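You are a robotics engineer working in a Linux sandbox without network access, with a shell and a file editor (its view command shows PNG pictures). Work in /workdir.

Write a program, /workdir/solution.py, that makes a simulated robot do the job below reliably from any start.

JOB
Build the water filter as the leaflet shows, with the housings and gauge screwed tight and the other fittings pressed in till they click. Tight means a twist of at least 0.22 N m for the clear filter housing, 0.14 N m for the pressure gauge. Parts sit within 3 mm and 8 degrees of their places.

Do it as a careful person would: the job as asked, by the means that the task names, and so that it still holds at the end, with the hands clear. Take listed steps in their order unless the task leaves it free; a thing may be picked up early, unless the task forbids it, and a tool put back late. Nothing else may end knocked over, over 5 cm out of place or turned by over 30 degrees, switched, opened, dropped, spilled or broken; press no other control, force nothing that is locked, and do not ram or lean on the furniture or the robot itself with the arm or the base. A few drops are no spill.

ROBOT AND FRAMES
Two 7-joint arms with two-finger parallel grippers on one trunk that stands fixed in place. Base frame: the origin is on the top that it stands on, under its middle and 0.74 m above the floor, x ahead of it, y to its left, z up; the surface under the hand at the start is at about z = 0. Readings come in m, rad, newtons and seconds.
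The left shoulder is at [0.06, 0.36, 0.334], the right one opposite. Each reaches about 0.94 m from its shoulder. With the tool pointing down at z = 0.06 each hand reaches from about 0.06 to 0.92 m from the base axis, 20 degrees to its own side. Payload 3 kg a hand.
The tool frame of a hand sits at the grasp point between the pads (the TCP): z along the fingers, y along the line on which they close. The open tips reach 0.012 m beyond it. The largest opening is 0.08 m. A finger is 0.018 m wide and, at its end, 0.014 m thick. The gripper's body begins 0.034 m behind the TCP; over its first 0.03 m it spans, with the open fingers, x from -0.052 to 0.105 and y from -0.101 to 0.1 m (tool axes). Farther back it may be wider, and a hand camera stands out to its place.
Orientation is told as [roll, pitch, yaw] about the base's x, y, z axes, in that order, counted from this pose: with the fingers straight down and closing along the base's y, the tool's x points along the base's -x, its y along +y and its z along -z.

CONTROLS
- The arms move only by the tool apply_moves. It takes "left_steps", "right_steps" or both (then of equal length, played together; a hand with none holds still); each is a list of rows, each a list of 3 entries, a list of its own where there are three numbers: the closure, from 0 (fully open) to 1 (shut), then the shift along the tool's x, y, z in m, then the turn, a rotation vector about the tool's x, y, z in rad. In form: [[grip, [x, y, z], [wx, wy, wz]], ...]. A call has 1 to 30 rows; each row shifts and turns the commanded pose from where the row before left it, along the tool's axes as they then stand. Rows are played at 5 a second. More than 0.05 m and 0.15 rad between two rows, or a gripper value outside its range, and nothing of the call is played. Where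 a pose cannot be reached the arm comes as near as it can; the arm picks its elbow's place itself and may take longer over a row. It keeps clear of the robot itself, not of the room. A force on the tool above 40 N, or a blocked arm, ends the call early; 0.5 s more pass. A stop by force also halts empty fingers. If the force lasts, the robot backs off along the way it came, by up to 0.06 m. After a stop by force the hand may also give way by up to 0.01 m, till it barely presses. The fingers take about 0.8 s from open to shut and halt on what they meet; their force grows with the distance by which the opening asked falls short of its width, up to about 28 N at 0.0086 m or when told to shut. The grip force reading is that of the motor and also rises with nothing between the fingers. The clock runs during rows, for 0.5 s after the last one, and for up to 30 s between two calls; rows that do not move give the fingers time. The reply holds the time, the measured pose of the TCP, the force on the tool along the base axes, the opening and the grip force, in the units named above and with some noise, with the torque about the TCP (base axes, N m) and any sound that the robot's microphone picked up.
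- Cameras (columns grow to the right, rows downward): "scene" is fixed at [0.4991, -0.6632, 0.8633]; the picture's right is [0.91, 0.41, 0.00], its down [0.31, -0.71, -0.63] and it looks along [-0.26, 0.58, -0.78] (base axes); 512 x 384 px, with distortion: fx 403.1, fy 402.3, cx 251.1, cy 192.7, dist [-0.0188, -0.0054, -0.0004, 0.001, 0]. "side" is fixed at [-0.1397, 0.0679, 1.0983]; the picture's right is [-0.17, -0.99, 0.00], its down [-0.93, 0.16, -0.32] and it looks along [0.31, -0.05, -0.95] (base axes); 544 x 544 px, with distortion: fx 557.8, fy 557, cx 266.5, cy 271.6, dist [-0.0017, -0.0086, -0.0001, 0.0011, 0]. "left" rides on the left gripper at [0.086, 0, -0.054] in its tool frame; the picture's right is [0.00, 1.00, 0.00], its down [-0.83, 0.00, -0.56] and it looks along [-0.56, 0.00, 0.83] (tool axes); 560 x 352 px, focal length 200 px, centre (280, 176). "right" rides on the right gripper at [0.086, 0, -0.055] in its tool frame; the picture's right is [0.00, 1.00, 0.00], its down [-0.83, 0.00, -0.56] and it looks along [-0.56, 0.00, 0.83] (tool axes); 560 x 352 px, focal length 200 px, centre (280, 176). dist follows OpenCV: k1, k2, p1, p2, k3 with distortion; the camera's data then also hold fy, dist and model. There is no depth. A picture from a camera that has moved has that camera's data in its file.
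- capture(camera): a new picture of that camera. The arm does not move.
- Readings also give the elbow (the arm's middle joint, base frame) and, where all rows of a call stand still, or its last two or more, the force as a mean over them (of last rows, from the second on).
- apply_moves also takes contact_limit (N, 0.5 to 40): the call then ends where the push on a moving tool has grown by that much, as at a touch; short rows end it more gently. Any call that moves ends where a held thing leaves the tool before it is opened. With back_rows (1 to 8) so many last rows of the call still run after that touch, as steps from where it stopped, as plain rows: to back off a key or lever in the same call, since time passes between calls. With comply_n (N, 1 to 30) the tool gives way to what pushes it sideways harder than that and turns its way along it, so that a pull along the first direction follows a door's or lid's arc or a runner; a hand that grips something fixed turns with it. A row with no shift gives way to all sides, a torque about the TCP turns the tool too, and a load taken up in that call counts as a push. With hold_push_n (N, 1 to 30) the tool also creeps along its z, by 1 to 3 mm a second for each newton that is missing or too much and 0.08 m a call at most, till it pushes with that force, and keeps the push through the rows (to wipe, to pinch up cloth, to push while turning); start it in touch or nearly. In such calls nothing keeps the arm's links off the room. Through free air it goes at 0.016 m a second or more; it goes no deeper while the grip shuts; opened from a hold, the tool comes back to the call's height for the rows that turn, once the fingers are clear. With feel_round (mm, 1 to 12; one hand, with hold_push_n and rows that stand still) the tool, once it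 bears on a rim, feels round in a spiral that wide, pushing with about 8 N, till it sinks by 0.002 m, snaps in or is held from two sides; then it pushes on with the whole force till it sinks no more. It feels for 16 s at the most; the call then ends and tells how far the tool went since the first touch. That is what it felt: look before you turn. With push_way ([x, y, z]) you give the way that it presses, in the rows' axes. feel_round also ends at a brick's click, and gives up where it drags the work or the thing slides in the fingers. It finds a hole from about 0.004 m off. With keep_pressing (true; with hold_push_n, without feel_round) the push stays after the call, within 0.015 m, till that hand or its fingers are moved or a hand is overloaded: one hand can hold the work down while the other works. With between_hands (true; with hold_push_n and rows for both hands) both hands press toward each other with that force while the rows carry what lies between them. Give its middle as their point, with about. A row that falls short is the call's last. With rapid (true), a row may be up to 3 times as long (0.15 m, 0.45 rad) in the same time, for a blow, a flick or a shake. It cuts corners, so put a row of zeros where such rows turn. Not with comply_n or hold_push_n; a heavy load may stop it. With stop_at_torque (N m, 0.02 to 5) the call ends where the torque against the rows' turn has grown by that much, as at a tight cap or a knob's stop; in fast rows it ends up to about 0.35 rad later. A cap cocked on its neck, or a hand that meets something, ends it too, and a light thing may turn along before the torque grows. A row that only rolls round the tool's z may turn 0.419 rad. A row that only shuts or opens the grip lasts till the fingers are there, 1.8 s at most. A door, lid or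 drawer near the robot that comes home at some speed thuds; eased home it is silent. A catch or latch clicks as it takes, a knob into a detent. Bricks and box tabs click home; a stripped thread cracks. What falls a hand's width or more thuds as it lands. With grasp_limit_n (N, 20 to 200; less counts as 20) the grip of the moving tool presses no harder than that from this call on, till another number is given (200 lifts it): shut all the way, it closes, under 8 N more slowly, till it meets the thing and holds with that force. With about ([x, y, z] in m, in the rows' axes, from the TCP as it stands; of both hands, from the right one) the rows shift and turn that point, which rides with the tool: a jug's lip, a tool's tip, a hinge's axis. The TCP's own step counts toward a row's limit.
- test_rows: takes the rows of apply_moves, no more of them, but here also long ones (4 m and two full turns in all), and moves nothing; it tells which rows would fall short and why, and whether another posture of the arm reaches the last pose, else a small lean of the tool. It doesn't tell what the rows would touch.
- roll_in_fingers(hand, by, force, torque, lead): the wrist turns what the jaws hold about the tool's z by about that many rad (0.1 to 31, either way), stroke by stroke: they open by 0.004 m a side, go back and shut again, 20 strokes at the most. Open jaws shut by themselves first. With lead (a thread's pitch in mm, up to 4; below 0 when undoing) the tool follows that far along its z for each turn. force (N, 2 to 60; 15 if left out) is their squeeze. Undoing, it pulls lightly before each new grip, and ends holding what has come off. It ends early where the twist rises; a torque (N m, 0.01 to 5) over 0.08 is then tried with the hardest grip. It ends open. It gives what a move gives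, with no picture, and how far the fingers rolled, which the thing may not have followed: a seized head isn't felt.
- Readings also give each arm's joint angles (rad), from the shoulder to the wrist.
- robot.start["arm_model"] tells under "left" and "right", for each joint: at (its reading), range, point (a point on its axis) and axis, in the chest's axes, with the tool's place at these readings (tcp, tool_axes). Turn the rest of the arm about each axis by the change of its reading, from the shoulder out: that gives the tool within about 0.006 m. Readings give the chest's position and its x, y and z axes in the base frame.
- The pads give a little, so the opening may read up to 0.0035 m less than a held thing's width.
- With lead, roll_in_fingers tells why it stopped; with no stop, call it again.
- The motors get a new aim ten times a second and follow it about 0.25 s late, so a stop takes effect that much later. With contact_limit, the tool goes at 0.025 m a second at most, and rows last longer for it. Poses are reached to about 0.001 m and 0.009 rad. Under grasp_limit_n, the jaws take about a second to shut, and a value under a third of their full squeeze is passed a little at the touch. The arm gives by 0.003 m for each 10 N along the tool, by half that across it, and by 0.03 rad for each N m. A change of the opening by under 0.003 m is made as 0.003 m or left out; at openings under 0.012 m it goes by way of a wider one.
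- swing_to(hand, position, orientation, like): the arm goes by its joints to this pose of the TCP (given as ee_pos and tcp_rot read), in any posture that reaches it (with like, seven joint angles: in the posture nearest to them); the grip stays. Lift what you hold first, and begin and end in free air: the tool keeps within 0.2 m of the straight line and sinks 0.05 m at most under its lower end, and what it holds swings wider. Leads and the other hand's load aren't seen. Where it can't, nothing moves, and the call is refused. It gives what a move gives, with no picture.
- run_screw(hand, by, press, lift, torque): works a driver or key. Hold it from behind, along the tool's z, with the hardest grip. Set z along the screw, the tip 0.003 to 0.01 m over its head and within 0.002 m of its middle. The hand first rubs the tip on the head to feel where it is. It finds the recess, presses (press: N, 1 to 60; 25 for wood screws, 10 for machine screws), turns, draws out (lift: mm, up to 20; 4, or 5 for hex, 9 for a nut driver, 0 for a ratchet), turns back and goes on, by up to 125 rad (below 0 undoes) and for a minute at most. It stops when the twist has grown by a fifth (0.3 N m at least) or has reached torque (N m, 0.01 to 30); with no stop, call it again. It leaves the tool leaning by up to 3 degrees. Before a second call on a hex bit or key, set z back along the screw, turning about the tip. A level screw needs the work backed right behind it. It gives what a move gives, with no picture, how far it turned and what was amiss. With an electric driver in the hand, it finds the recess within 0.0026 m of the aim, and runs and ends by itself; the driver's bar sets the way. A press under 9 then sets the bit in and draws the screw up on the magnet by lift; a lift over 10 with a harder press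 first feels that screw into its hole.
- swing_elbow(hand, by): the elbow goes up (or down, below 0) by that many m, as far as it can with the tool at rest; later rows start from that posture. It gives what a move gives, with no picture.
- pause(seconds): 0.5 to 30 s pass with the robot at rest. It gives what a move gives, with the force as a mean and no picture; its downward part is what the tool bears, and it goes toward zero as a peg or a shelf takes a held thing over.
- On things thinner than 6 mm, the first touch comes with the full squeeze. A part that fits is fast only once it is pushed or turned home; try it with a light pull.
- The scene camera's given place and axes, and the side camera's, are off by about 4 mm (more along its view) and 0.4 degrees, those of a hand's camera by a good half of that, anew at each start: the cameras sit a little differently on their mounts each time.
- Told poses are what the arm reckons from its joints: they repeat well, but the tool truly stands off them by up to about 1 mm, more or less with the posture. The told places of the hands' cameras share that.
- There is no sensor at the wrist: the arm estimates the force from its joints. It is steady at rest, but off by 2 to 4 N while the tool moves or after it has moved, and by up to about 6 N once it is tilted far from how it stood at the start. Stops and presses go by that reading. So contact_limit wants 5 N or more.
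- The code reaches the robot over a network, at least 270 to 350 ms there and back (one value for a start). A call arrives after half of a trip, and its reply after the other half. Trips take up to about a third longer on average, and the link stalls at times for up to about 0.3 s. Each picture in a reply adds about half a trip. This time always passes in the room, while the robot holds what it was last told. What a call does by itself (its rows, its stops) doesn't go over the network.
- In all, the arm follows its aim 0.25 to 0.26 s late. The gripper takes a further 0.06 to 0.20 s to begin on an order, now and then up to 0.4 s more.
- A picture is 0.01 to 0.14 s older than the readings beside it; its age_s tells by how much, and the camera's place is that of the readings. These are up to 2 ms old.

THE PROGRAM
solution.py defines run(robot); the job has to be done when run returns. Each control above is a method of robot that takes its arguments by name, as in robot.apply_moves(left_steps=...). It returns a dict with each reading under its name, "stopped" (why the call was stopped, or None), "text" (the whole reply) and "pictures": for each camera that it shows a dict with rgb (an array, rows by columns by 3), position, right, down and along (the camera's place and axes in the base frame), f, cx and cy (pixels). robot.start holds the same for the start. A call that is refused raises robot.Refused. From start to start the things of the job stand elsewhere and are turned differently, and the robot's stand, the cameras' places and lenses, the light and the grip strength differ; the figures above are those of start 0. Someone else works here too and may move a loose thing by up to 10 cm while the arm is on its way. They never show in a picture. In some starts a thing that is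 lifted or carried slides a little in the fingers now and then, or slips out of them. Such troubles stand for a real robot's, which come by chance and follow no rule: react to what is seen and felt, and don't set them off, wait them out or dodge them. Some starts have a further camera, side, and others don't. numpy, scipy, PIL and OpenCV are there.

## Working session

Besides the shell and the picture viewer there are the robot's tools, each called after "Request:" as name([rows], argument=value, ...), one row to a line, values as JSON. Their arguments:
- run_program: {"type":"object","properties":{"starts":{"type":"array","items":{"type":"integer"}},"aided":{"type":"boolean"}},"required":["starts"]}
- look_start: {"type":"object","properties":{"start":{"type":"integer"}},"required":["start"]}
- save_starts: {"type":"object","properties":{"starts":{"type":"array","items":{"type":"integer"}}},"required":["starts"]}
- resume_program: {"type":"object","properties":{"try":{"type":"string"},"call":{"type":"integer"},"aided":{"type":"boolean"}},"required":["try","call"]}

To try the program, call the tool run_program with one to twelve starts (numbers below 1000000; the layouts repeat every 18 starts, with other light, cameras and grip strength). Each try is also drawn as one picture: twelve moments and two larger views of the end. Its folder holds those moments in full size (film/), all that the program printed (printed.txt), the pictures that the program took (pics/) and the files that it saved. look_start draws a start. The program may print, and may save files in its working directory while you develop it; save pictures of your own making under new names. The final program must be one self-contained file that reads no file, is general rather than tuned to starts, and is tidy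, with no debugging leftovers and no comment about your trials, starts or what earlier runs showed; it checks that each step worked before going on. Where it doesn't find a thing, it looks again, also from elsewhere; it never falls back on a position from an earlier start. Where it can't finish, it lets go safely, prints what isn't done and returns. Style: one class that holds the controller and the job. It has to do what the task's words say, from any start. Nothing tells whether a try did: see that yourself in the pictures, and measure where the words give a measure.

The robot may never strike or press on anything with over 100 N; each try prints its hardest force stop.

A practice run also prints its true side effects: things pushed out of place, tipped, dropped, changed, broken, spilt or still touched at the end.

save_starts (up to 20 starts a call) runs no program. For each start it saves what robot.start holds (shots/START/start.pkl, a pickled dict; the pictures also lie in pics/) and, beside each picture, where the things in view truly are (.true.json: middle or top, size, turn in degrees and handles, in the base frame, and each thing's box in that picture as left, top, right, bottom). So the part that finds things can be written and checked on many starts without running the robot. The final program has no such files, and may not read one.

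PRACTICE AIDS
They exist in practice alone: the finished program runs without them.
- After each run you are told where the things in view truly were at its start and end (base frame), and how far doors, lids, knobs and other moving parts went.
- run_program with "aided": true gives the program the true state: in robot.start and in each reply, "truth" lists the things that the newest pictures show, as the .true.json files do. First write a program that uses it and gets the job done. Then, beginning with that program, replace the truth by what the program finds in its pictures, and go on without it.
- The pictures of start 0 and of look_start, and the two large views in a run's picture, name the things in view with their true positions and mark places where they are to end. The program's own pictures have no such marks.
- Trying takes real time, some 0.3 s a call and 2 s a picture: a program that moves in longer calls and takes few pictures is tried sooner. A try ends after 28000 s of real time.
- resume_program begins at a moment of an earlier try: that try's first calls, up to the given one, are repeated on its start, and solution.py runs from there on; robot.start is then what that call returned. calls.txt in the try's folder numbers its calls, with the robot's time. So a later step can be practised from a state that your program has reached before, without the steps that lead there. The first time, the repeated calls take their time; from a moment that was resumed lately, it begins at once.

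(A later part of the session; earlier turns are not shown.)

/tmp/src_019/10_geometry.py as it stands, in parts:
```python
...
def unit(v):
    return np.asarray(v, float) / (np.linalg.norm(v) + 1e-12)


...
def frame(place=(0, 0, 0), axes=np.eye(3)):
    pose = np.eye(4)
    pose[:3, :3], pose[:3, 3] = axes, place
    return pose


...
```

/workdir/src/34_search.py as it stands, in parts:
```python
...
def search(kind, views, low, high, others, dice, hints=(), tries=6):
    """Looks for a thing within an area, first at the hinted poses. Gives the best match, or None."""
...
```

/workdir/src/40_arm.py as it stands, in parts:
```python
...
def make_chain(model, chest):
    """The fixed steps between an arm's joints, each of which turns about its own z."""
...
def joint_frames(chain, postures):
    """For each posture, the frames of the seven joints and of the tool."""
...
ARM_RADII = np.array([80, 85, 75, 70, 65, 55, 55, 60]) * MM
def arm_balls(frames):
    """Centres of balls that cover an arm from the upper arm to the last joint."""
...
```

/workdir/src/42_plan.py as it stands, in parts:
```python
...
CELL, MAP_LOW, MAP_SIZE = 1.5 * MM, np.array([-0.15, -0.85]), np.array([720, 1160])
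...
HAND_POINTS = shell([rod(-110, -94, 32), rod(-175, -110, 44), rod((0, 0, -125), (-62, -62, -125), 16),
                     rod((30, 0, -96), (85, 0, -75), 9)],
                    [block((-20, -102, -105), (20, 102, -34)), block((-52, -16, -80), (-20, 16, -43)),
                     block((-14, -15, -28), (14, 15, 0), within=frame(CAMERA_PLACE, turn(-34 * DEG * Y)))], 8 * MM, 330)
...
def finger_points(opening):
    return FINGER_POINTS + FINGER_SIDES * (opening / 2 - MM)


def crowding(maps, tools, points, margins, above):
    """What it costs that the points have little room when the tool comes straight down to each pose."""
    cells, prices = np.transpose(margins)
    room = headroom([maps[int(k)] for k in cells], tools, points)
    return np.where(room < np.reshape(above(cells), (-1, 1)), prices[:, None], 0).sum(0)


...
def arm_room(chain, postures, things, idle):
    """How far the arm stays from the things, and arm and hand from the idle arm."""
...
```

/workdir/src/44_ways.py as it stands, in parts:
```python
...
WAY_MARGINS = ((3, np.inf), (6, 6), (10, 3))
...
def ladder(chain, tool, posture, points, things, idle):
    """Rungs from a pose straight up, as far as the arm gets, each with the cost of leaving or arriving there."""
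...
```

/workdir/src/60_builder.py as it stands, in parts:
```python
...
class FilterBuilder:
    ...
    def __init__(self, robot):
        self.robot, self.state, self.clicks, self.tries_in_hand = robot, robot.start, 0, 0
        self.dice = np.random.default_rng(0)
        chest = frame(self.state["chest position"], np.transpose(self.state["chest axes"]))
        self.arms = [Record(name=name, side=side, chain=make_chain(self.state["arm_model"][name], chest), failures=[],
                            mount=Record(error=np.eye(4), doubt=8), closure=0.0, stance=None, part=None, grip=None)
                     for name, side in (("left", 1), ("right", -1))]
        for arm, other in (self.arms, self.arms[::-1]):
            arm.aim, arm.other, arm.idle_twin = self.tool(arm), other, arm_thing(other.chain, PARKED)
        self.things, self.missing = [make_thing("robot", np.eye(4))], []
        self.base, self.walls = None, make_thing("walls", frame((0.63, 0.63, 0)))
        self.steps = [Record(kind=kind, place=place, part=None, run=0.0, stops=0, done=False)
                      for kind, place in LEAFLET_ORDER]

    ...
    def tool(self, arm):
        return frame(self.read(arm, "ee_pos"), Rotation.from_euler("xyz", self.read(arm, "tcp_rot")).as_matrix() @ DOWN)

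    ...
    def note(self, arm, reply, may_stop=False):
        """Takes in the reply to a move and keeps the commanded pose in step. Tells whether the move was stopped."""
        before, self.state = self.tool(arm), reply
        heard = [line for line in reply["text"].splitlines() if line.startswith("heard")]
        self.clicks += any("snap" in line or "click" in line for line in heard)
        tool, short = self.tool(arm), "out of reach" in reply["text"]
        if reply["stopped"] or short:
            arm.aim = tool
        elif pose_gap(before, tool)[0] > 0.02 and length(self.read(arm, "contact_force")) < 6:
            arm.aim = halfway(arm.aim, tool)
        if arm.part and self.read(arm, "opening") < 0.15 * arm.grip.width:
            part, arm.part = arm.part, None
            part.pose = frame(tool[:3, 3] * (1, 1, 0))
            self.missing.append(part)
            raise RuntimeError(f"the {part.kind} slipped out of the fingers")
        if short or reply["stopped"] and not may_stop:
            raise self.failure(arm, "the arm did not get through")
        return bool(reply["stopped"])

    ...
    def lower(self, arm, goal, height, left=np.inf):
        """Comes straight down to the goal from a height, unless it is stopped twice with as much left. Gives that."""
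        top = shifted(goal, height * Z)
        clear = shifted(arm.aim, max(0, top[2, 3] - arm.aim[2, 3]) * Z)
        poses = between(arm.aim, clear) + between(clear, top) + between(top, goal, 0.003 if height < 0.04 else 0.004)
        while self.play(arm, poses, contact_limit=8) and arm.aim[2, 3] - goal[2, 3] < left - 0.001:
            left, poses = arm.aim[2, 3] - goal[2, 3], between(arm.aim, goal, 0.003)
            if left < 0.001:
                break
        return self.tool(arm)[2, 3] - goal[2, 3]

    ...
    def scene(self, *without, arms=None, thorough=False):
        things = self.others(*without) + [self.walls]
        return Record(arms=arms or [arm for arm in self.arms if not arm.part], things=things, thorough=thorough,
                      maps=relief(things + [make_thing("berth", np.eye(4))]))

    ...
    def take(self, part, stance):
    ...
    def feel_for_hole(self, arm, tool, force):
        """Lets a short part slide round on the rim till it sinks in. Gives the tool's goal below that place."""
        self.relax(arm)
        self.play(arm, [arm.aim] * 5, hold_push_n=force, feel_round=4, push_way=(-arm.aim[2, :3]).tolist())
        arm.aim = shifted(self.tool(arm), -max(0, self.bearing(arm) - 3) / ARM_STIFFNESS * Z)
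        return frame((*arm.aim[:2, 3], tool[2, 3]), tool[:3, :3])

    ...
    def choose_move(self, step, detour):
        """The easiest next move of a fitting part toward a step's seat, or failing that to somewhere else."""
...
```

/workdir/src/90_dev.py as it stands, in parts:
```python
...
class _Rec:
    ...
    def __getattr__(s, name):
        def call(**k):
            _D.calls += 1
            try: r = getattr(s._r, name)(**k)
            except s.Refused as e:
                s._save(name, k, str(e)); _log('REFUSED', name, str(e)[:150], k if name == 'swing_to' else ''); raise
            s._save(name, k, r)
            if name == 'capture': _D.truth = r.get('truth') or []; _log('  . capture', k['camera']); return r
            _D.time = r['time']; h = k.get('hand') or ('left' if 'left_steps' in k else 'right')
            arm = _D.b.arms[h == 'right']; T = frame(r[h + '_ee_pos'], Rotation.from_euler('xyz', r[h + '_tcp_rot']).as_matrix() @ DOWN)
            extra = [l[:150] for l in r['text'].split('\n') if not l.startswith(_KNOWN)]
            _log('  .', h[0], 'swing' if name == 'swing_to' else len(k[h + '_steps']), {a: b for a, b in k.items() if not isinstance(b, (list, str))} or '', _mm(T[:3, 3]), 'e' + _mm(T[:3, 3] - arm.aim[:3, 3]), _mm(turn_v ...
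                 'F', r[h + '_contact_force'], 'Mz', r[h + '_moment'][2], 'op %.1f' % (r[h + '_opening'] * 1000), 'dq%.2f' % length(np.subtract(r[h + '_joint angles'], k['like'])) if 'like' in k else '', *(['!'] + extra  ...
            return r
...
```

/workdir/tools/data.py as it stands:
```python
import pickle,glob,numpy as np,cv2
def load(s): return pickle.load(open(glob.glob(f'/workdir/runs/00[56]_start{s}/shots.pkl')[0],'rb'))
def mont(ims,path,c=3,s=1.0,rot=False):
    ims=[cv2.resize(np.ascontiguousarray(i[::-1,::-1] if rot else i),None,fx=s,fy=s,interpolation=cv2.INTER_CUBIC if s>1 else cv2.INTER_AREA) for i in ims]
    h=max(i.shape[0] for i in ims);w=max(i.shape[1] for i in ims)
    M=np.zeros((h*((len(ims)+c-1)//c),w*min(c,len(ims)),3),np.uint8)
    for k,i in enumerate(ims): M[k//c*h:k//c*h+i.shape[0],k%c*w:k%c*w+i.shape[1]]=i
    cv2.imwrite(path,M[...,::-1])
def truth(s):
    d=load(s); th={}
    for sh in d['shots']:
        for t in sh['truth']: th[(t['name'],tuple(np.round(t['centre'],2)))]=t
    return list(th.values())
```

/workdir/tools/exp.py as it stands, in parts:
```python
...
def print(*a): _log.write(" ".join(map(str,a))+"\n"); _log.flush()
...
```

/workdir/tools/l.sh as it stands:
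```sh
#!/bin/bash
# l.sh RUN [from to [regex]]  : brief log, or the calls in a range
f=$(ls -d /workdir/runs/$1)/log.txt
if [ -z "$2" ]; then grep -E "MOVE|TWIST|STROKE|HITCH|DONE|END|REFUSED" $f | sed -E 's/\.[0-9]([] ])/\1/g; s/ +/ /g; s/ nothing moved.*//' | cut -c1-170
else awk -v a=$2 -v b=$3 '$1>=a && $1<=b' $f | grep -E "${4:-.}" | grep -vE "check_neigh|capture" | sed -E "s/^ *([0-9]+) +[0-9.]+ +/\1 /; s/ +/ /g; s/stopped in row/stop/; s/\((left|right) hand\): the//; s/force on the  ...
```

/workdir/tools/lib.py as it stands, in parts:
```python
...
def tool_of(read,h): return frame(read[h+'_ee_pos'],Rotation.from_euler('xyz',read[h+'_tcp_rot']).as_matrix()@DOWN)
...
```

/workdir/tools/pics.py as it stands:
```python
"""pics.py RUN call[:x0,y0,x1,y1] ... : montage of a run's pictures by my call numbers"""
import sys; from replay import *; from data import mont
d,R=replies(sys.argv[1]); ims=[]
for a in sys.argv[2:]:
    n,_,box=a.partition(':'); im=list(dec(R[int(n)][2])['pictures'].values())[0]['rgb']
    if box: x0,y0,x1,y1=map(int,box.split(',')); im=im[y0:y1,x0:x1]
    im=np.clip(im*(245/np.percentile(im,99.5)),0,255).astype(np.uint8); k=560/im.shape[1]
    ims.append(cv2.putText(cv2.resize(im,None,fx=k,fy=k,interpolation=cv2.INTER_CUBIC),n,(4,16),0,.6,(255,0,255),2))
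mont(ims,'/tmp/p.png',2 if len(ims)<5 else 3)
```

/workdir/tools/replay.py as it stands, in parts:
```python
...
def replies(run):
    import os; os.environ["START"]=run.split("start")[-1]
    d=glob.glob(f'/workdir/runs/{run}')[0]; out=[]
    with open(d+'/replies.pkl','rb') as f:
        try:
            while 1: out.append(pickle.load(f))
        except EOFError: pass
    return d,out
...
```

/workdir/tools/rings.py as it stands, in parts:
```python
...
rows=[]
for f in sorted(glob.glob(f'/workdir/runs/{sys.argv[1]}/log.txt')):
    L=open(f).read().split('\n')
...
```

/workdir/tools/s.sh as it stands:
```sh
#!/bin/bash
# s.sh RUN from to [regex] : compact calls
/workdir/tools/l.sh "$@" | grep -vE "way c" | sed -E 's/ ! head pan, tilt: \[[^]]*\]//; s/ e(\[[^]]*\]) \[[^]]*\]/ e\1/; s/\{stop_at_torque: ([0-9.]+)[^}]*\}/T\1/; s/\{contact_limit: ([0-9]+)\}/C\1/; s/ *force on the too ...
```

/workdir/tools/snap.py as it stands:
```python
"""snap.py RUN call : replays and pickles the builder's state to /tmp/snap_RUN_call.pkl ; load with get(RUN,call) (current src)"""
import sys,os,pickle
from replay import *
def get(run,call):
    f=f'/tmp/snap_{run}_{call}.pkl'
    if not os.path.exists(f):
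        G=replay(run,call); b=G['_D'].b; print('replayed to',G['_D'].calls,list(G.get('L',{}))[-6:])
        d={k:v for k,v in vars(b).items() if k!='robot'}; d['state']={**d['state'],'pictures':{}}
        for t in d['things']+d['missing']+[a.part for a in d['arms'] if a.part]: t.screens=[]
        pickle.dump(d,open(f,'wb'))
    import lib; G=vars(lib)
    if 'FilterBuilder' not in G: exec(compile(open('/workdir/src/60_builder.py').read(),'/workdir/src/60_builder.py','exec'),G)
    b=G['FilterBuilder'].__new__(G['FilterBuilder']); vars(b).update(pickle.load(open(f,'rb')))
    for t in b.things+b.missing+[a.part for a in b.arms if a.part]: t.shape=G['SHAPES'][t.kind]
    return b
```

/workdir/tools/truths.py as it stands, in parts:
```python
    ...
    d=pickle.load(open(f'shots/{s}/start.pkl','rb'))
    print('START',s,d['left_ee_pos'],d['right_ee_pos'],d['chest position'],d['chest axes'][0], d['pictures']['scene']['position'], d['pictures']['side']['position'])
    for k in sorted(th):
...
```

View /workdir/runs/021_start114/film.png

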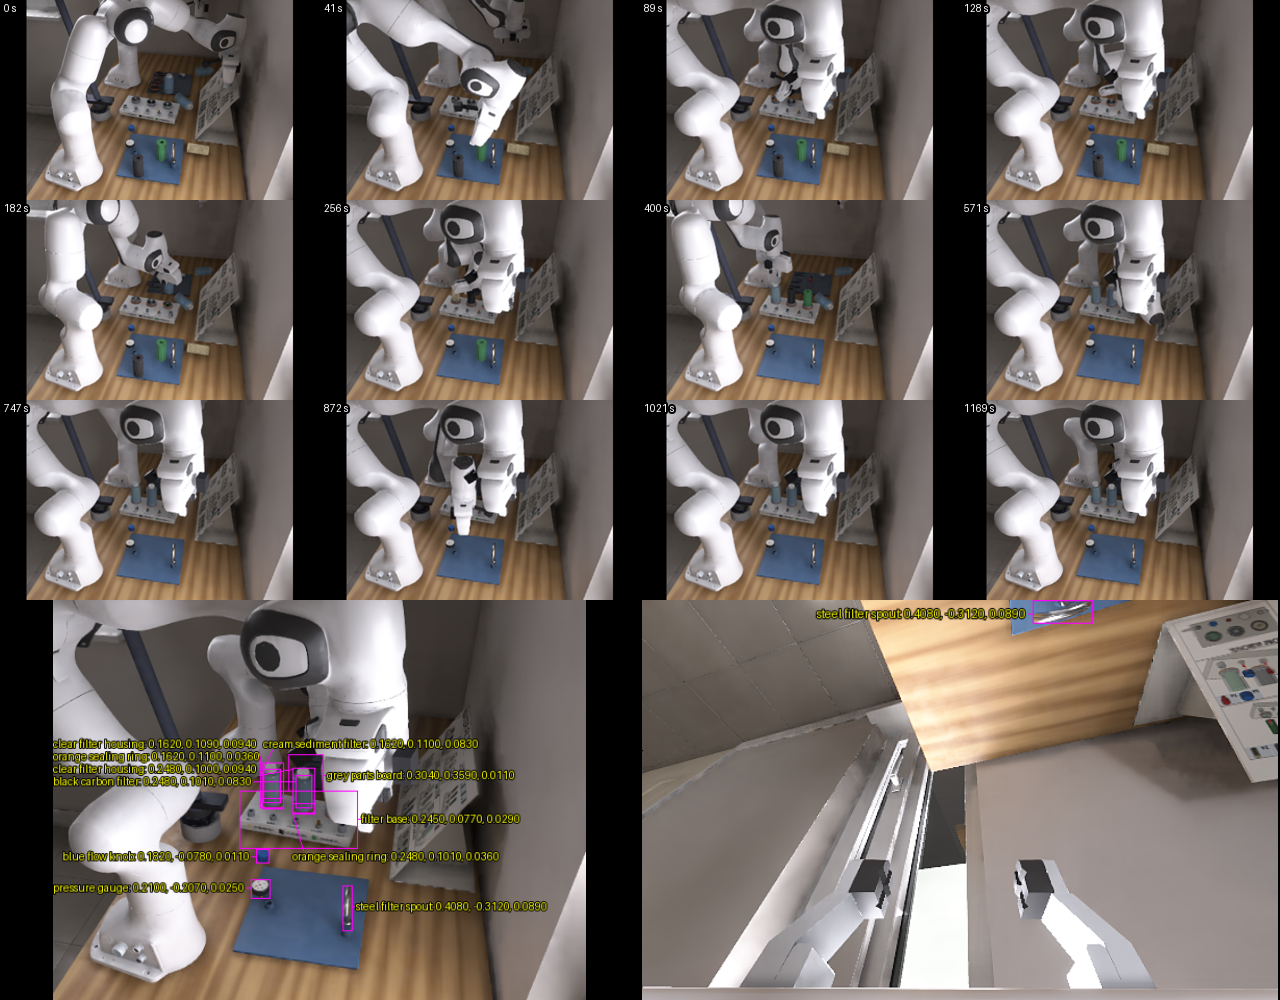

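```bash
cd /workdir/tools; export OMP_NUM_THREADS=1; cat > /tmp/a.py <<'E'
from replay import *
R=replies('021_start114')[1]
for i in [456,459,461,463,464,472,473,474,475,484]:
    name,k,r=R[i]
    if name!='capture': print(i,name,r['left_joint angles'],r['left_ee_pos'],r['left_elbow'],np.round(k.get('like',[]),2), [l[50:] for l in r['text'].split('\n') if 'out of reach' in l])
print(R[0][2]['arm_model']['left']['range'])
from snap import get
from lib import *
np.set_printoptions(suppress=True,precision=2,linewidth=200)
b=get('021_start108',102); step=next(s for s in b.steps if not s.done)
for a in b.arms: a.failures=[]
m=b.choose_move(step,2); arm=m.take.arm; print(m.take.tool,m.take.posture,m.take.cost)
pts=np.vstack([HAND_POINTS,finger_points(0.08)]); sc=b.scene()
for r in ladder(arm.chain,m.take.tool,m.take.posture,pts,sc.things,arm.idle_twin): print(r.tool[:3,3],r.posture,crowding(sc.maps,r.tool[None],pts,WAY_MARGINS,lambda c:1.5*CELL*c),crowding(sc.maps,r.tool[None],HAND_POINTS,WAY_MARGINS,lambda c:1.5*CELL*c), arm_room(arm.chain,r.posture,sc.things,arm.idle_twin))
E
python < /tmp/a.py; grep -n '"robot"\|"berth"' -A4 ../src/20_models.py
```

```text
456 swing_to [-1.628, 0.101, 1.173, 2.927, -2.258, -0.204, 1.407] [0.2892, 0.3368, 0.0972] [0.1319, 0.4279, 0.6449] [-1.57  0.11  1.14  2.9  -2.35 -0.2   1.53] []
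459 apply_moves [-1.496, 0.271, 0.981, 2.925, -2.281, -0.045, 1.339] [0.2886, 0.338, 0.073] [0.1379, 0.4831, 0.626] [] []
461 apply_moves [-1.356, 0.471, 0.829, 2.866, -2.532, 0.117, 1.531] [0.2881, 0.3378, 0.0364] [0.1609, 0.5359, 0.59] [] []
463 apply_moves [-1.442, 0.346, 0.956, 2.89, -2.496, 0.016, 1.562] [0.2877, 0.337, 0.0614] [0.1461, 0.502, 0.6149] [] []
464 apply_moves [-1.457, 0.33, 0.977, 2.892, -2.492, 0.002, 1.567] [0.2878, 0.3375, 0.0649] [0.1438, 0.4969, 0.6179] [] ["rm can: row 1 (row 1: the arm would meet the robot's body; short by 0.026 m and 0.0 rad)"]
472 apply_moves [-1.457, 0.33, 0.977, 2.892, -2.492, 0.002, 1.567] [0.2878, 0.3375, 0.0648] [0.1451, 0.4969, 0.618] [] ["rm can: row 1 (row 1: the arm would meet the robot's body; short by 0.03 m and 0.0 rad)"]
473 apply_moves [-1.37, 0.476, 0.836, 2.871, -2.519, 0.122, 1.508] [0.2878, 0.3372, 0.0365] [0.159, 0.5377, 0.5889] [] []
474 apply_moves [-1.372, 0.476, 0.836, 2.871, -2.517, 0.124, 1.504] [0.2877, 0.3373, 0.0366] [0.158, 0.5381, 0.5892] [] []
475 apply_moves [-1.466, 0.337, 0.976, 2.897, -2.477, 0.009, 1.538] [0.2875, 0.3373, 0.0638] [0.1429, 0.4999, 0.617] [] ["rm can: row 5 (row 5: the arm would meet the robot's body; short by 0.013 m and 0.0 rad)"]
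484 apply_moves [-1.466, 0.337, 0.976, 2.897, -2.477, 0.01, 1.538] [0.2875, 0.3373, 0.0638] [0.1429, 0.4999, 0.617] [] ["rm can: row 1 (row 1: the arm would meet the robot's body; short by 0.03 m and 0.0 rad)"]
[[-2.86234, 2.86234], [-1.72788, 1.72788], [-2.86234, 2.86234], [0.10472, 3.03687], [-2.86234, 2.86234], [-0.57596, 3.12414], [-3.64774, 2.07694]]
Not done: ring, cream, black, green, housing, housing, housing, elbow, gauge, stopper, knob, spout (there is no free way for the arm).
replayed to 103 ['stand_clear', 'g', 'park', 'travel', 'swing', 'call']
[[-0.4 -0.6 -0.7  0.2]
 [-0.4  0.8 -0.5  0.4]
 [ 0.8  0.1 -0.6  0. ]
 [ 0.   0.   0.   1. ]] [-0.4  0.3 -0.   2.9  0.2  0.9  0.1] 5.319295285187315
[0.2 0.4 0. ] [-0.4  0.3 -0.   2.9  0.2  0.9  0.1] [inf] [inf] [0.]
[0.2 0.4 0.1] [-0.4  0.2 -0.   2.9  0.2  1.   0.1] [inf] [0.] [0.]
[0.2 0.4 0.1] [-0.4  0.1 -0.   2.9  0.2  1.1  0.2] [inf] [0.] [0.]
[0.2 0.4 0.1] [-0.4 -0.1 -0.   2.9  0.2  1.3  0.2] [inf] [0.] [0.]
[0.2 0.4 0.2] [-0.4 -0.2 -0.   2.9  0.2  1.4  0.2] [inf] [0.] [0.]
[0.2 0.4 0.2] [-0.4 -0.3 -0.   2.9  0.2  1.5  0.2] [inf] [0.] [0.]
[0.2 0.4 0.2] [-0.4 -0.4 -0.   2.9  0.2  1.6  0.3] [inf] [0.] [0.]
[0.2 0.4 0.2] [-0.4 -0.5 -0.   2.9  0.1  1.7  0.3] [inf] [0.] [0.]
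[0.2 0.4 0.3] [-0.4 -0.6 -0.   2.9  0.1  1.8  0.3] [inf] [0.] [0.]
[0.2 0.4 0.3] [-0.4 -0.6 -0.   2.8  0.1  1.9  0.3] [inf] [0.] [0.]
[0.2 0.4 0.3] [-0.4 -0.7 -0.   2.8  0.2  2.   0.3] [inf] [0.] [0.]
[0.2 0.4 0.4] [-0.4 -0.7 -0.   2.7  0.2  2.1  0.3] [inf] [0.] [0.]
79:    "robot": make_shape([rod(0, 75, 48), rod((0, 0, 75), (-120, 0, 1030), 20)]
80-                        + [rod((60, y, 0), (60, y, 400), 72) for y in (-360, 360)],
81-                        [block((-125, -31, 75), (62, 31, 98))]),
82:    "berth": make_shape([rod((60, y, 40), (60, y, 430), 95) for y in (-360, 360)]),
83-    "walls": make_shape([], [block((0, -1700, 0), (150, 150, 1500)), block((-1200, 0, 0), (150, 150, 1500))], 1.0),
84-    "leaflet": leaflet_shape(),
85-    "grey board": board_shape("grey board", "grey", [x + side for x in (-84, 0, 84) for side in (-14.5, 14.5)]),
86-    "blue board": board_shape("blue board", "azure"),
```

```bash
cd /workdir/tools; export OMP_NUM_THREADS=1; cat heldset.py | head -40; cat > /tmp/a.py <<'E'
from replay import *
from lib import *
import glob,os
rows=[]
for d in sorted(glob.glob('/workdir/runs/0[12][0189]*')):
    if not os.path.exists(d+'/replies.pkl'): continue
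    try: R=replies(os.path.basename(d))[1]
    except Exception as e: continue
    st=R[0][2]; chest=frame(st["chest position"], np.transpose(st["chest axes"]))
    for h in ('left','right'):
        ch=make_chain(st['arm_model'][h],chest); I=[i for i,(n,k,r) in enumerate(R) if isinstance(r,dict) and h+'_joint angles' in r]
        Q=np.array([R[i][2][h+'_joint angles'] for i in I]); F=joint_frames(ch,Q); B=arm_balls(F)[:,3:]-ch.shoulder
        ax=F[:,1,:3,2][:,None]; t=np.sum(B*ax,2,keepdims=True).clip(-.08,.08); D=(np.linalg.norm(B-t*ax,axis=2)-ARM_RADII[3:])
        k=D.min(1).argmin(); rows.append((round(D.min()*1000),os.path.basename(d),I[k],Q[k].round(1).tolist(),(D[k]*1000).round().tolist()))
        if '021_start114' in d and h=='left': print([(i,(D[I.index(i)]*1000).round().tolist()) for i in (456,459,461,463,464)])
for r in sorted(rows)[:8]: print(r)
E
python < /tmp/a.py; python pics.py 021_start114 300 302
```

```text
"""heldset.py RUN...: stores every held look (with the grip as it was at the take) in RUN/held.pkl"""
import sys,os
from replay import *
def extract(run):
    d,R=replies(run); G={'__name__':'sol'}; exec(compile(open(d+'/solution.py').read(),d+'/solution.py','exec'),G); D=G['_D']; out=[]; S={}
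    B=G['FilterBuilder']; take,insert,f=B.take,B.insert,G['refit_held']
    def take2(b,part,st):
        try: take(b,part,st)
        finally: S.update(grip=st.arm.grip and st.arm.grip.pose.copy(),was=part.pose.copy(),touched=0,n=0,at=D.calls)
    def insert2(*a): S['touched']+=1; return insert(*a)
    def g(kind,pose,v,*a):
        t=f(kind,pose,v,*a); S['n']+=1
        mid=G['carry'](pose,G['SHAPES'][kind].middle)
        out.append(dict(S,run=run,call=D.calls,kind=kind,pose=pose,found=t.pose,err=v.mount.error,tool=v.tool,opening=v.opening,pic=list(R[D.calls][2]['pictures'].values())[0],
            true=min([x for x in D.truth if kind in x['name']],key=lambda x:np.linalg.norm(x['centre']-mid),default=None)))
        return t
    B.take,B.insert,G['refit_held']=take2,insert2,g
    try: G['run'](Fake(R),False)
    except Done as e: print('diverged at',e,'of',len(R))
    pickle.dump(out,open(d+'/held.pkl','wb'))
def cases(glb,kinds=None):
    from lib import read_view,Record
    for f in sorted(glob.glob(f'/workdir/runs/{glb}/held.pkl')):
        for c in pickle.load(open(f,'rb')):
            if kinds and c['kind'] not in kinds: continue
            c=Record(**c); p={**c.pic,'rgb':cv2.imdecode(c.pic['rgb'],1)}
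            c.get=lambda c=c,p=p: (lambda v: (setattr(v,'raw',p['rgb']),v)[1])(read_view(p,Record(error=c.err,doubt=3),c.tool,c.opening))
            yield c
if __name__=='__main__':
    for r in sys.argv[1:]: extract(r)
[(456, [103.0, 114.0, 171.0, 95.0, 65.0]), (459, [113.0, 124.0, 178.0, 110.0, 74.0]), (461, [136.0, 152.0, 192.0, 152.0, 94.0]), (463, [123.0, 136.0, 180.0, 134.0, 76.0]), (464, [121.0, 134.0, 179.0, 131.0, 74.0])]
(62, '021_start111', 280, [2.1, 0.3, -2.0, 2.9, 1.9, -0.1, -1.0], [101.0, 111.0, 62.0, 186.0, 128.0])
(65, '021_start114', 457, [-1.6, 0.1, 1.2, 2.9, -2.3, -0.2, 1.4], [103.0, 114.0, 172.0, 95.0, 65.0])
(68, '020_start103', 287, [1.8, 0.4, -2.0, 2.9, 1.5, 0.2, -1.0], [104.0, 114.0, 68.0, 188.0, 163.0])
(79, '021_start117', 443, [0.4, -0.1, 0.6, 3.0, 2.5, 0.9, 0.2], [110.0, 118.0, 79.0, 188.0, 147.0])
(84, '019_start3', 441, [0.0, -0.6, 0.7, 2.9, -2.1, -0.3, -0.7], [126.0, 139.0, 197.0, 118.0, 84.0])
(86, '021_start125', 368, [1.7, 0.5, -1.8, 2.9, 1.1, 0.3, 0.3], [108.0, 120.0, 86.0, 186.0, 190.0])
(93, '019_start6', 289, [1.3, -0.8, -1.0, 2.9, 1.0, 0.8, 0.9], [124.0, 139.0, 93.0, 211.0, 199.0])
(100, '019_start17', 398, [-0.4, -0.4, 0.7, 2.9, -0.8, 1.0, -0.7], [131.0, 145.0, 216.0, 100.0, 207.0])
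```

View /tmp/p.png

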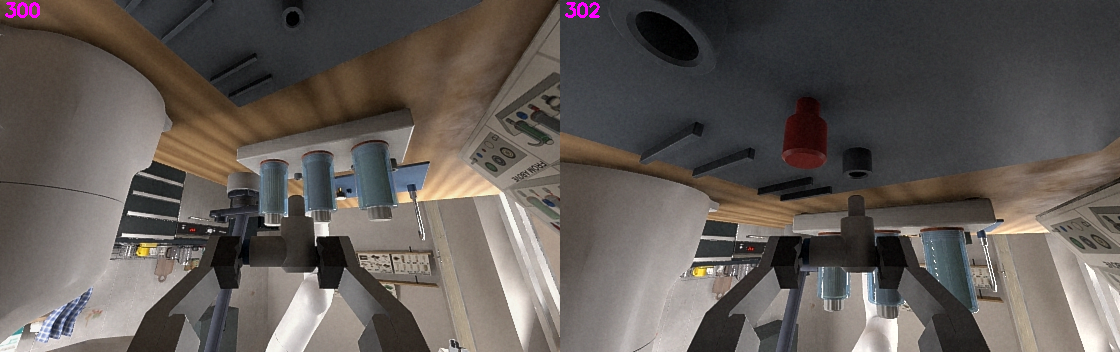

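```bash
cd /workdir/tools; export OMP_NUM_THREADS=1; ls ../runs/*/held.pkl | sed 's/.*runs.//; s/.held.pkl//' | tr '\n' ' '; cat > /tmp/a.py <<'E'
from replay import *
from lib import *
import glob,os,re
for d in sorted(glob.glob('/workdir/runs/0[12][0189]*')):
    if not os.path.exists(d+'/replies.pkl') or not os.path.exists(d+'/log.txt'): continue
    try: R=replies(os.path.basename(d))[1]
    except Exception as e: continue
    moves=[(int(l.split()[0]),l.split()[3],'final' in l) for l in open(d+'/log.txt') if ' MOVE ' in l]
    run=0
    for i,(n,k,r) in enumerate(R):
        if n!='apply_moves' or isinstance(r,str): continue
        h='left' if 'left_steps' in k else 'right'; T=tool_of(r,h); y=T[:3,1]; a=unit(np.cross(y,Z)); m=[x for x in moves if x[0]<i][-1:] 
        if 'feel_round' in k:
            t=re.search(r'first touch: (\[.*?\])(.*)',r['text']); v=np.array(eval(t[1])) if t else np.zeros(3)
            print(os.path.basename(d),i,m[0][1:],'feel ahead %.1f across %.1f down %.1f'%(v@a*1e3,v@y*1e3,-v[2]*1e3),'snap'*('snap' in r['text']),t and t[2][:90])
        if k.get('contact_limit')==8:
            if not run: T0=T
            run+=1; T1=T
        else:
            if run>3: v=T1[:3,3]-T0[:3,3]; print(os.path.basename(d),i,m[0][1:],'pecks',run,'ahead %.1f across %.1f down %.1f'%(v@a*1e3,v@y*1e3,-v[2]*1e3))
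            run=0
E
python < /tmp/a.py; grep -n "SOCKETS =\|STEMS =" -A2 ../src/20_models.py; grep -n '"elbow"' -A2 ../src/20_models.py
```

```text
018_start1 018_start12 018_start13 018_start15 018_start16 018_start2 018_start7 018_start8 019_start0 019_start10 019_start11 019_start14 019_start17 019_start3 019_start4 019_start5 019_start6 019_start9 018_start12 346 ('housing', True) feel ahead 7.2 across -4.0 down -0.1  
018_start12 432 ('elbow', True) feel ahead -0.8 across 0.6 down 11.0 snap 
018_start12 614 ('stopper', True) feel ahead -0.4 across 0.2 down 8.8 snap 
018_start12 641 ('knob', True) feel ahead 3.0 across 0.8 down 14.7  
018_start12 655 ('knob', True) feel ahead 2.3 across 0.4 down 14.6 snap 
018_start12 678 ('spout', True) feel ahead 0.2 across 0.7 down 1.2  
018_start2 180 ('housing', True) feel ahead -1.8 across 4.9 down 2.3  
018_start2 192 ('housing', True) feel ahead 1.4 across 3.1 down 1.2  
018_start7 690 ('stopper', True) feel ahead -0.2 across -0.4 down 9.6 snap 
018_start7 738 ('knob', True) feel ahead 1.3 across 0.3 down 11.9 snap 
018_start8 341 ('housing', True) feel ahead 0.8 across -0.4 down 6.1  
019_start10 290 ('elbow', False) feel ahead 4.1 across 0.8 down 9.7  
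019_start11 378 ('elbow', False) feel ahead -1.7 across -3.6 down 9.4  
019_start11 413 ('elbow', True) feel ahead 1.1 across 1.0 down 12.1 snap 
019_start11 500 ('stopper', True) feel ahead 6.7 across -0.0 down 6.8  
019_start11 510 ('stopper', True) feel ahead 6.3 across 0.3 down 6.4  
019_start11 520 ('stopper', True) feel ahead 4.3 across -0.0 down 7.1  
019_start14 422 ('elbow', True) feel ahead -0.9 across 0.6 down 12.9 snap 
019_start14 509 ('stopper', True) feel ahead 5.6 across 1.0 down 6.6  
019_start14 519 ('stopper', True) feel ahead -0.2 across 4.7 down -0.2  
019_start14 528 ('stopper', True) feel ahead 5.4 across 0.7 down 6.4  
019_start17 236 ('housing', True) pecks 5 ahead 2.6 across 0.9 down 5.2
019_start17 340 ('elbow', False) feel ahead -1.4 across 3.5 down 9.2  
019_start17 404 ('elbow', False) feel ahead -0.8 across -4.0 down 13.2  
019_start17 472 ('elbow', True) feel ahead 4.4 across 0.3 down 12.9 snap 
019_start17 556 ('stopper', True) feel ahead 4.2 across 0.6 down 7.0  
019_start3 375 ('elbow', True) feel ahead 0.3 across 0.3 down 11.1 snap 
019_start3 462 ('stopper', True) feel ahead 0.0 across -1.5 down 10.6 snap 
019_start3 480 ('knob', True) feel ahead -0.6 across -0.5 down 11.8 snap 
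019_start4 329 ('elbow', False) feel ahead -0.6 across 0.6 down 0.6  
019_start4 348 ('elbow', True) feel ahead 3.0 across 0.5 down 12.7 snap 
019_start4 444 ('stopper', True) feel ahead -0.2 across 0.6 down 1.1 snap 
019_start5 353 ('elbow', False) feel ahead -2.1 across -0.0 down 12.2  
019_start5 513 ('spout', True) pecks 16 ahead 2.8 across -0.8 down 17.7
019_start6 295 ('housing', True) feel ahead 1.7 across -1.0 down 3.8  
019_start6 357 ('elbow', False) feel ahead -0.5 across -0.6 down 10.3  
019_start6 376 ('elbow', True) feel ahead 3.4 across 0.8 down 13.4 snap 
019_start9 309 ('elbow', False) feel ahead -0.6 across -2.4 down 12.3  
020_start102 445 ('knob', True) feel ahead -0.2 across 0.5 down 1.1 snap 
020_start104 330 ('elbow', False) feel ahead -0.3 across -3.5 down 12.0  
020_start104 349 ('elbow', True) feel ahead 0.1 across 0.6 down 11.5 snap 
020_start104 453 ('knob', True) feel ahead -0.1 across 0.3 down 1.5 snap 
020_start105 460 ('spout', True) pecks 11 ahead 2.0 across 0.3 down 17.3
020_start106 374 ('stopper', True) feel ahead -0.3 across 0.1 down 8.9 snap 
020_start91 425 ('stopper', True) feel ahead -0.3 across -0.6 down 9.4 snap 
020_start91 470 ('spout', True) pecks 12 ahead 2.6 across 0.6 down 17.9
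021_start110 287 ('elbow', False) feel ahead -0.4 across 0.5 down 0.2  
021_start110 387 ('stopper', True) feel ahead -0.5 across -0.3 down 10.0 snap 
021_start111 314 ('elbow', True) feel ahead 0.9 across 0.7 down 12.2 snap 
021_start113 309 ('housing', True) pecks 5 ahead 2.1 across -0.2 down 5.3
021_start114 265 ('housing', True) pecks 8 ahead -0.5 across -2.2 down 6.8
021_start114 305 ('elbow', False) feel ahead -7.3 across -3.7 down 18.7  
021_start117 317 ('elbow', False) feel ahead 0.1 across 0.7 down 11.5  
021_start117 449 ('knob', True) feel ahead -0.1 across 0.1 down 1.5 snap 
021_start117 475 ('spout', True) pecks 9 ahead -1.2 across 0.1 down 17.8
021_start118 313 ('gauge', True) feel ahead 0.0 across -0.1 down -0.0  
021_start118 417 ('knob', True) feel ahead -5.7 across -0.3 down 9.0 snap 
021_start119 299 ('elbow', True) feel ahead -1.2 across 0.0 down 11.6 snap 
021_start125 309 ('housing', True) pecks 8 ahead 1.2 across 0.7 down 85.0
29:SOCKETS = {"grey board": ((-42, -5, 22, 5), (52, -5, 22, 5)), "blue board": ((0, -80, 21, 5), (45, 92, 29, 6.3))}
30-# Length and radius of the fittings' stems.
31:STEMS = {"elbow": (12, 4.7), "gauge": (11, 4.5), "stopper": (10.5, 4.3), "spout": (18, 5.9)}
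32-FURNITURE = ("base", "leaflet", "grey board", "blue board")
33-TWO_ENDED = ("ring", *COLLARS)
27:PORTS = {"elbow": (-120, -44), "gauge": (-60, -44), "stopper": (0, -44), "knob": (60, -44), "spout": (120, -44)}
28-# Sockets on the parts boards: x, y, top and bore.
29-SOCKETS = {"grey board": ((-42, -5, 22, 5), (52, -5, 22, 5)), "blue board": ((0, -80, 21, 5), (45, 92, 29, 6.3))}
--
31:STEMS = {"elbow": (12, 4.7), "gauge": (11, 4.5), "stopper": (10.5, 4.3), "spout": (18, 5.9)}
32-FURNITURE = ("base", "leaflet", "grey board", "blue board")
33-TWO_ENDED = ("ring", *COLLARS)
--
43:    for port, radius, bore, top in (("elbow", 10, 5.1, 47.7), ("gauge", 9, 5.2, 45.5), ("stopper", 9, 4.9, 45.5),
44-                                    ("knob", 9, 0, 40), ("knob", 3.9, 0, 52.5), ("spout", 11, 6.2, 53.5)):
45-        rods.append(rod(PORTS[port] + (DECK,), PORTS[port] + (top,), radius, bore=bore, rims="SEe"))
--
97:    "elbow": make_shape([rod(0, 12.6, 4.7, "white", rims="S"), rod(12.6, 36.5, 9.05, "white"),
98-                         rod(36.5, 38.9, 6.5, "white", rims="E"), rod((7, 0, 29), (24, 0, 29), 7.6, "white", rims="E"),
99-                         rod((24, 0, 29), (28, 0, 29), 6.3, "blue", rims="E")], step=2 * MM),
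```

```bash
cd /workdir; grep -H "fit track .* sockets" runs/0{19,20,21}*/log.txt | sed 's/runs.//; s/.log.txt: */ /' | awk '{k=$1" "$2; if(k!=l){print $10,$9,$6,$1,$2, $14,$15}; l=k}' | sort | awk 'NR<26{printf "%s; ",$0} END{print NR}' | sed 's/_start/_/g'; cat tools/trackset.py | head -20; (cd tools; export OMP_NUM_THREADS=1; ls -d ../runs/02[01]* | sed 's/.*\///' | grep -v "108\|_start90" | xargs -P2 -n1 python heldset.py > /tmp/ex.log 2>&1 &)
```

```text
f0.10 s0.17 grey 021_114 425 [314.4 374.8; f0.11 s0.14 grey 021_114 423 [315.8 375.5; f0.12 s0.26 grey 021_114 392 [315.4 375.8; f0.13 s0.21 grey 020_102 306 [359.0 267.1; f0.15 s0.13 grey 021_114 394 [315.6 375.5; f0.15 s0.15 grey 021_114 450 [315.4 374.8; f0.16 s0.19 grey 021_114 452 [315.6 374.4; f0.37 s0.48 grey 021_125 348 [353.4 384.9; f0.43 s0.39 grey 020_105 294 [316.2 275.1; f0.45 s0.28 grey 020_105 296 [314.9 274.6; f0.48 s0.34 grey 020_103 291 [362.8 426.3; f0.51 s0.70 grey 020_104 325 [365.3 275.5; f0.54 s0.42 grey 020_98 332 [367.3 319.4; f0.55 s0.65 grey 021_111 294 [364.9 375.1; f0.56 s0.46 grey 020_106 269 [363.5 416.3; f0.56 s0.81 grey 021_114 302 [315.7 375.0; f0.57 s0.58 grey 020_104 327 [365.8 276.1; f0.59 s0.75 grey 021_114 300 [315.2 374.8; f0.60 s0.94 grey 021_110 284 [348.5 320.6; f0.61 s0.40 grey 021_112 298 [312.3 324.3; f0.61 s0.82 grey 021_110 282 [348.9 319.9; f0.62 s0.69 grey 020_98 334 [366.7 319.4; f0.63 s0.69 grey 021_113 449 [371.7 319.9; f0.64 s0.61 grey 020_102 311 [361.1 273.6; f0.64 s0.72 grey 020_97 306 [349.0 223.6; 39
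"""trackset.py RUN...: stores every board track call in RUN/track.pkl"""
import sys,os
from replay import *
def extract(run):
    d,R=replies(run); G={'__name__':'sol'}; exec(compile(open(d+'/solution.py').read(),d+'/solution.py','exec'),G); D=G['_D']; out=[]
    B=G['FilterBuilder']; track=B.track
    def g(b,thing,v):
        if 'board' in thing.kind:
            out.append(dict(run=run,call=D.calls,kind=thing.kind,pose=thing.pose,err=v.mount.error,tool=v.tool,opening=v.opening,pic=list(R[D.calls][2]['pictures'].values())[0],
              others=[(t.kind,t.pose) for t in b.things+[a.part for a in b.arms if a.part] if t is not thing],true=[x for x in D.truth if thing.kind.split()[0]+' parts' in x['name']]))
        return track(b,thing,v)
    B.track=g
    try: G['run'](Fake(R),False)
    except Done as e: print('diverged at',e,'of',len(R))
    pickle.dump(out,open(d+'/track.pkl','wb'))
for r in sys.argv[1:]: extract(r)
```

```bash
cd /workdir; tools/s.sh 021_start113 140 186 | grep -vE "swing|\. [lr] [1-4] \[[^!]*$" | cut -c1-140; tools/s.sh 021_start113 40 89 | grep -E "MOVE|ringfit|C24" | cut -c1-130
```

```text
140 track base s1.13 f0.84 d[0.1 -0.2 -0.1] [285.1 -1.4 27.9] err[0.1 -0.4 -1.1] tilt 0.0/0 yaw 14.4/14.0
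140 ringfit down 1.73 hung 1.47 m0.86 [362.6 42.9 35.9] err[-0.4 -0.1 -0.1] tilt 0.0/0
140 DONE ring 
140 MOVE cream right [327.5 -491.1 20.1] tilt45 op64 c1.2 -> right [195.8 0.5 106.7] tilt45 op64 c3.7 final w40 z70 gc0.3 cpu27 real437
146 approach cream s1.37 f0.87 d[-1.1 1.0 0.1] [324.3 -466.3 20.2] err[-1.7 0.7 0.2] tilt 90.2/90
148 approach cream s1.32 f0.86 d[0.1 0.0 0.2] [324.4 -466.3 20.3] err[-1.6 0.7 0.3] tilt 90.2/90
149 . r 14 C8 [326.0 -490.5 20.2] op 63.7 
154 prior cream [195.6 0.3 232.4] err[22.6 6.3 -1.6] tilt 0.1/1
154 held cream s0.71 f0.48 [170.0 -5.2 232.3] err[-3.0 0.8 -1.7] tilt 2.1/1
154 track base s0.00 f0.00 d[0.0 0.0 0.0] [285.1 -1.4 28.0] err[0.1 -0.4 -1.0] tilt 0.0/0 yaw 14.4/14.0
154 track base s0.01 f0.00 d[0.0 0.0 0.0] [283.1 6.6 28.0] err[-1.9 7.6 -1.0] tilt 0.0/0 yaw 14.4/14.0
154 HITCH cream needs another stance 
154 MOVE cream held -> right [220.5 6.3 108.2] tilt43 op64 c3.6 final w40 z71 gc0.3 cpu28 real485
156 prior cream [221.2 6.7 204.2] err[23.2 6.7 0.2] tilt 2.0/1
156 held cream s0.65 f0.43 [203.9 2.4 206.8] err[5.9 2.4 2.8] tilt 2.0/1
156 track base s0.76 f0.80 d[-0.1 1.5 0.0] [285.0 0.1 28.0] err[-0.0 1.1 -1.0] tilt 0.0/0 yaw 14.0/14.0
156 track base s0.76 f0.80 d[0.8 -1.2 0.0] [284.9 0.4 28.0] err[-0.1 1.4 -1.0] tilt 0.0/0 yaw 14.2/14.0
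156 HITCH cream needs another stance 
156 MOVE cream held -> right [213.1 6.7 104.0] tilt45 op64 c3.7 final w40 z67 gc0.3 cpu28 real491
158 prior cream [213.3 6.5 199.7] err[22.3 6.5 -1.3] tilt 0.5/1
158 held cream s0.49 f0.42 [213.5 5.6 191.2] err[22.5 5.6 -9.8] tilt 0.8/1
158 track base s0.66 f0.81 d[-0.0 0.3 0.0] [285.0 0.5 28.0] err[-0.0 1.5 -1.0] tilt 0.0/0 yaw 14.1/14.0
158 track base s0.41 f0.31 d[-0.4 -0.1 0.1] [272.6 -3.0 28.1] err[-12.4 -2.0 -0.9] tilt 0.0/0 yaw 14.0/14.0
158 HITCH cream needs another stance 
158 MOVE cream held -> right [195.7 3.4 115.9] tilt45 op64 c3.7 final w40 z79 gc0.3 cpu29 real497
160 prior cream [195.8 3.2 211.5] err[22.8 6.2 -1.5] tilt 0.3/1
160 held cream s0.74 f0.58 [180.8 -0.6 209.2] err[7.8 2.4 -3.8] tilt 2.1/1
160 track base s0.65 f0.90 d[0.2 0.5 -0.0] [285.2 1.0 28.0] err[0.2 2.0 -1.0] tilt 0.0/0 yaw 14.2/14.0
160 track base s0.18 f0.18 d[-0.4 -0.4 0.0] [279.5 -9.9 28.0] err[-5.5 -8.9 -1.0] tilt 0.0/0 yaw 14.3/14.0
160 HITCH cream needs another stance 
160 MOVE cream held -> right [209.8 6.3 110.1] tilt43 op64 c3.6 final w40 z73 gc0.3 cpu29 real503
162 prior cream [210.7 7.0 205.8] err[22.7 6.0 -0.2] tilt 2.0/1
162 held cream s0.60 f0.41 [202.4 4.5 200.6] err[14.4 3.5 -5.4] tilt 1.8/1
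162 track base s0.65 f0.79 d[0.1 0.1 0.0] [285.1 0.5 28.0] err[0.1 1.5 -1.0] tilt 0.0/0 yaw 14.0/14.0
162 track base s0.42 f0.33 d[0.3 -0.2 0.1] [273.3 -1.8 28.1] err[-11.7 -0.8 -0.9] tilt 0.0/0 yaw 14.4/14.0
164 prior cream [204.3 5.5 121.0] err[22.3 6.5 -1.0] tilt 0.2/1
164 held cream s0.46 f0.38 [204.5 5.1 102.6] err[22.5 6.1 -19.4] tilt 0.2/1
164 track base s0.68 f0.80 d[-0.7 0.2 0.1] [284.4 0.7 28.1] err[-0.6 1.7 -0.9] tilt 0.0/0 yaw 14.1/14.0
164 track base s0.36 f0.31 d[-0.4 -0.6 -0.0] [282.7 3.9 28.0] err[-2.3 4.9 -1.0] tilt 0.0/0 yaw 14.1/14.0
164 HITCH cream needs another stance 
164 MOVE cream held -> right [195.2 3.3 125.8] tilt45 op64 c3.7 final w40 z89 gc0.3 cpu30 real514
167 prior cream [194.8 3.4 221.8] err[22.8 6.4 -1.2] tilt 0.3/1
167 held cream s0.64 f0.34 [186.6 1.4 224.3] err[14.6 4.4 1.3] tilt 22.0/1
167 track base s0.65 f0.96 d[0.7 0.3 -0.0] [285.1 0.9 28.0] err[0.1 1.9 -1.0] tilt 0.0/0 yaw 14.3/14.0
167 track base s0.22 f0.26 d[0.7 1.0 -0.0] [281.1 -9.4 28.0] err[-3.9 -8.4 -1.0] tilt 0.0/0 yaw 14.0/14.0
167 HITCH cream needs another stance 
167 MOVE cream held -> right [311.9 145.9 68.7] tilt23 op64 c1.8 w40 z69 gc0.3 cpu30 real522
169 prior cream [320.6 147.9 196.6] err[21.6 5.9 8.6] tilt 21.9/21
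169 held cream s0.60 f0.43 [319.3 146.5 188.6] err[20.3 4.5 0.6] tilt 21.8/21
169 HITCH cream needs another stance 
169 MOVE cream held -> right [422.9 142.5 76.4] tilt45 op64 c3.8 w40 z77 gc0.3 cpu30 real528
171 prior cream [423.2 142.6 202.3] err[12.2 -20.4 -0.7] tilt 0.4/1
171 held cream s1.00 f0.70 [402.5 175.5 203.0] err[-8.5 12.5 -0.0] tilt 0.3/1
171 HITCH cream needs another stance 
171 MOVE cream held -> right [351.1 146.6 68.8] tilt45 op64 c3.7 w40 z70 gc0.3 cpu30 real534
173 prior cream [350.6 146.6 194.1] err[23.6 -0.4 -1.9] tilt 0.3/1
173 held cream s0.71 f0.53 [337.4 146.9 191.1] err[10.4 -0.1 -4.9] tilt 0.7/1
173 HITCH cream needs another stance 
174 . r 30 C8 [351.2 146.8 107.0] op 34.4 
175 . r 27 C8 [351.3 146.6 69.0] e[0.4 -0.0 69.0] op 34.4 ! stop 12
176 . r 24 C8 [351.6 146.7 69.0] e[0.6 0.1 69.0] op 34.4 ! stop 3
177 . r 5 [351.2 146.6 108.6] op 56.3 
177 HITCH cream is not where it was 
185 search cream s1.16 f0.71 [327.9 148.2 46.3] err[0.9 1.2 0.3] tilt 0.5/0
185 MOVE cream right [327.9 148.2 66.3] tilt0 op64 c0.1 -> right [195.1 3.0 104.1] tilt0 op64 c0.1 final w40 z67 gc0.3 cpu32 real583
46 ringfit down 0.98 hung 1.36 m0.74 [194.3 2.1 35.9] err[-2.7 -3.9 -12.1] tilt 0.0/25
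46 MOVE poke right [185.0 -24.4 72.8] tilt15 op0 c0.4
54 . r 11 C24 [187.0 -23.9 69.0] e[0.1 0.6 9.3] op 0.0 ! stop 11
56 ringfit down 0.76 hung 1.02 m0.53 [196.5 2.1 35.9] err[0.5 -2.9 -12.1] tilt 0.0/25
56 MOVE poke right [217.9 -10.7 70.9] tilt0 op0 c0.3
64 . r 11 C24 [218.5 -10.7 67.0] e[0.8 -0.1 9.2] op 0.0 ! stop 11
66 ringfit down 0.70 hung 0.95 m0.52 [196.3 2.0 35.9] err[-0.7 -2.0 -12.1] tilt 0.0/23
66 MOVE poke right [208.6 -19.6 71.0] tilt0 op0 c0.3
74 . r 11 C24 [208.3 -19.3 67.1] e[-0.1 0.2 9.3] op 0.0 ! stop 11
76 ringfit down 0.77 hung 0.96 m0.53 [196.0 2.3 36.0] err[0.0 -0.7 -11.0] tilt 0.0/22
81 ringfit down 0.73 hung 1.21 m0.68 [196.0 2.3 36.0] err[-0.0 -0.7 -11.0] tilt 0.0/22
81 MOVE poke left [195.8 -22.8 70.9] tilt0 op0 c0.5
87 . l 11 C24 [196.2 -24.7 62.9] e[0.4 -0.2 5.1] op 0.0 ! stop 9   at 40 N 
89 ringfit down 1.67 hung 1.27 m0.83 [196.1 0.2 35.8] err[0.1 -0.8 -0.2] tilt 0.0/0
89 MOVE ring right [313.5 315.8 26.4] tilt15 op14 c1.9 -> right [299.9 4.9 66.2] tilt15 op10 c2.8 final w4 z11 gc0.0 cpu21 real279
```

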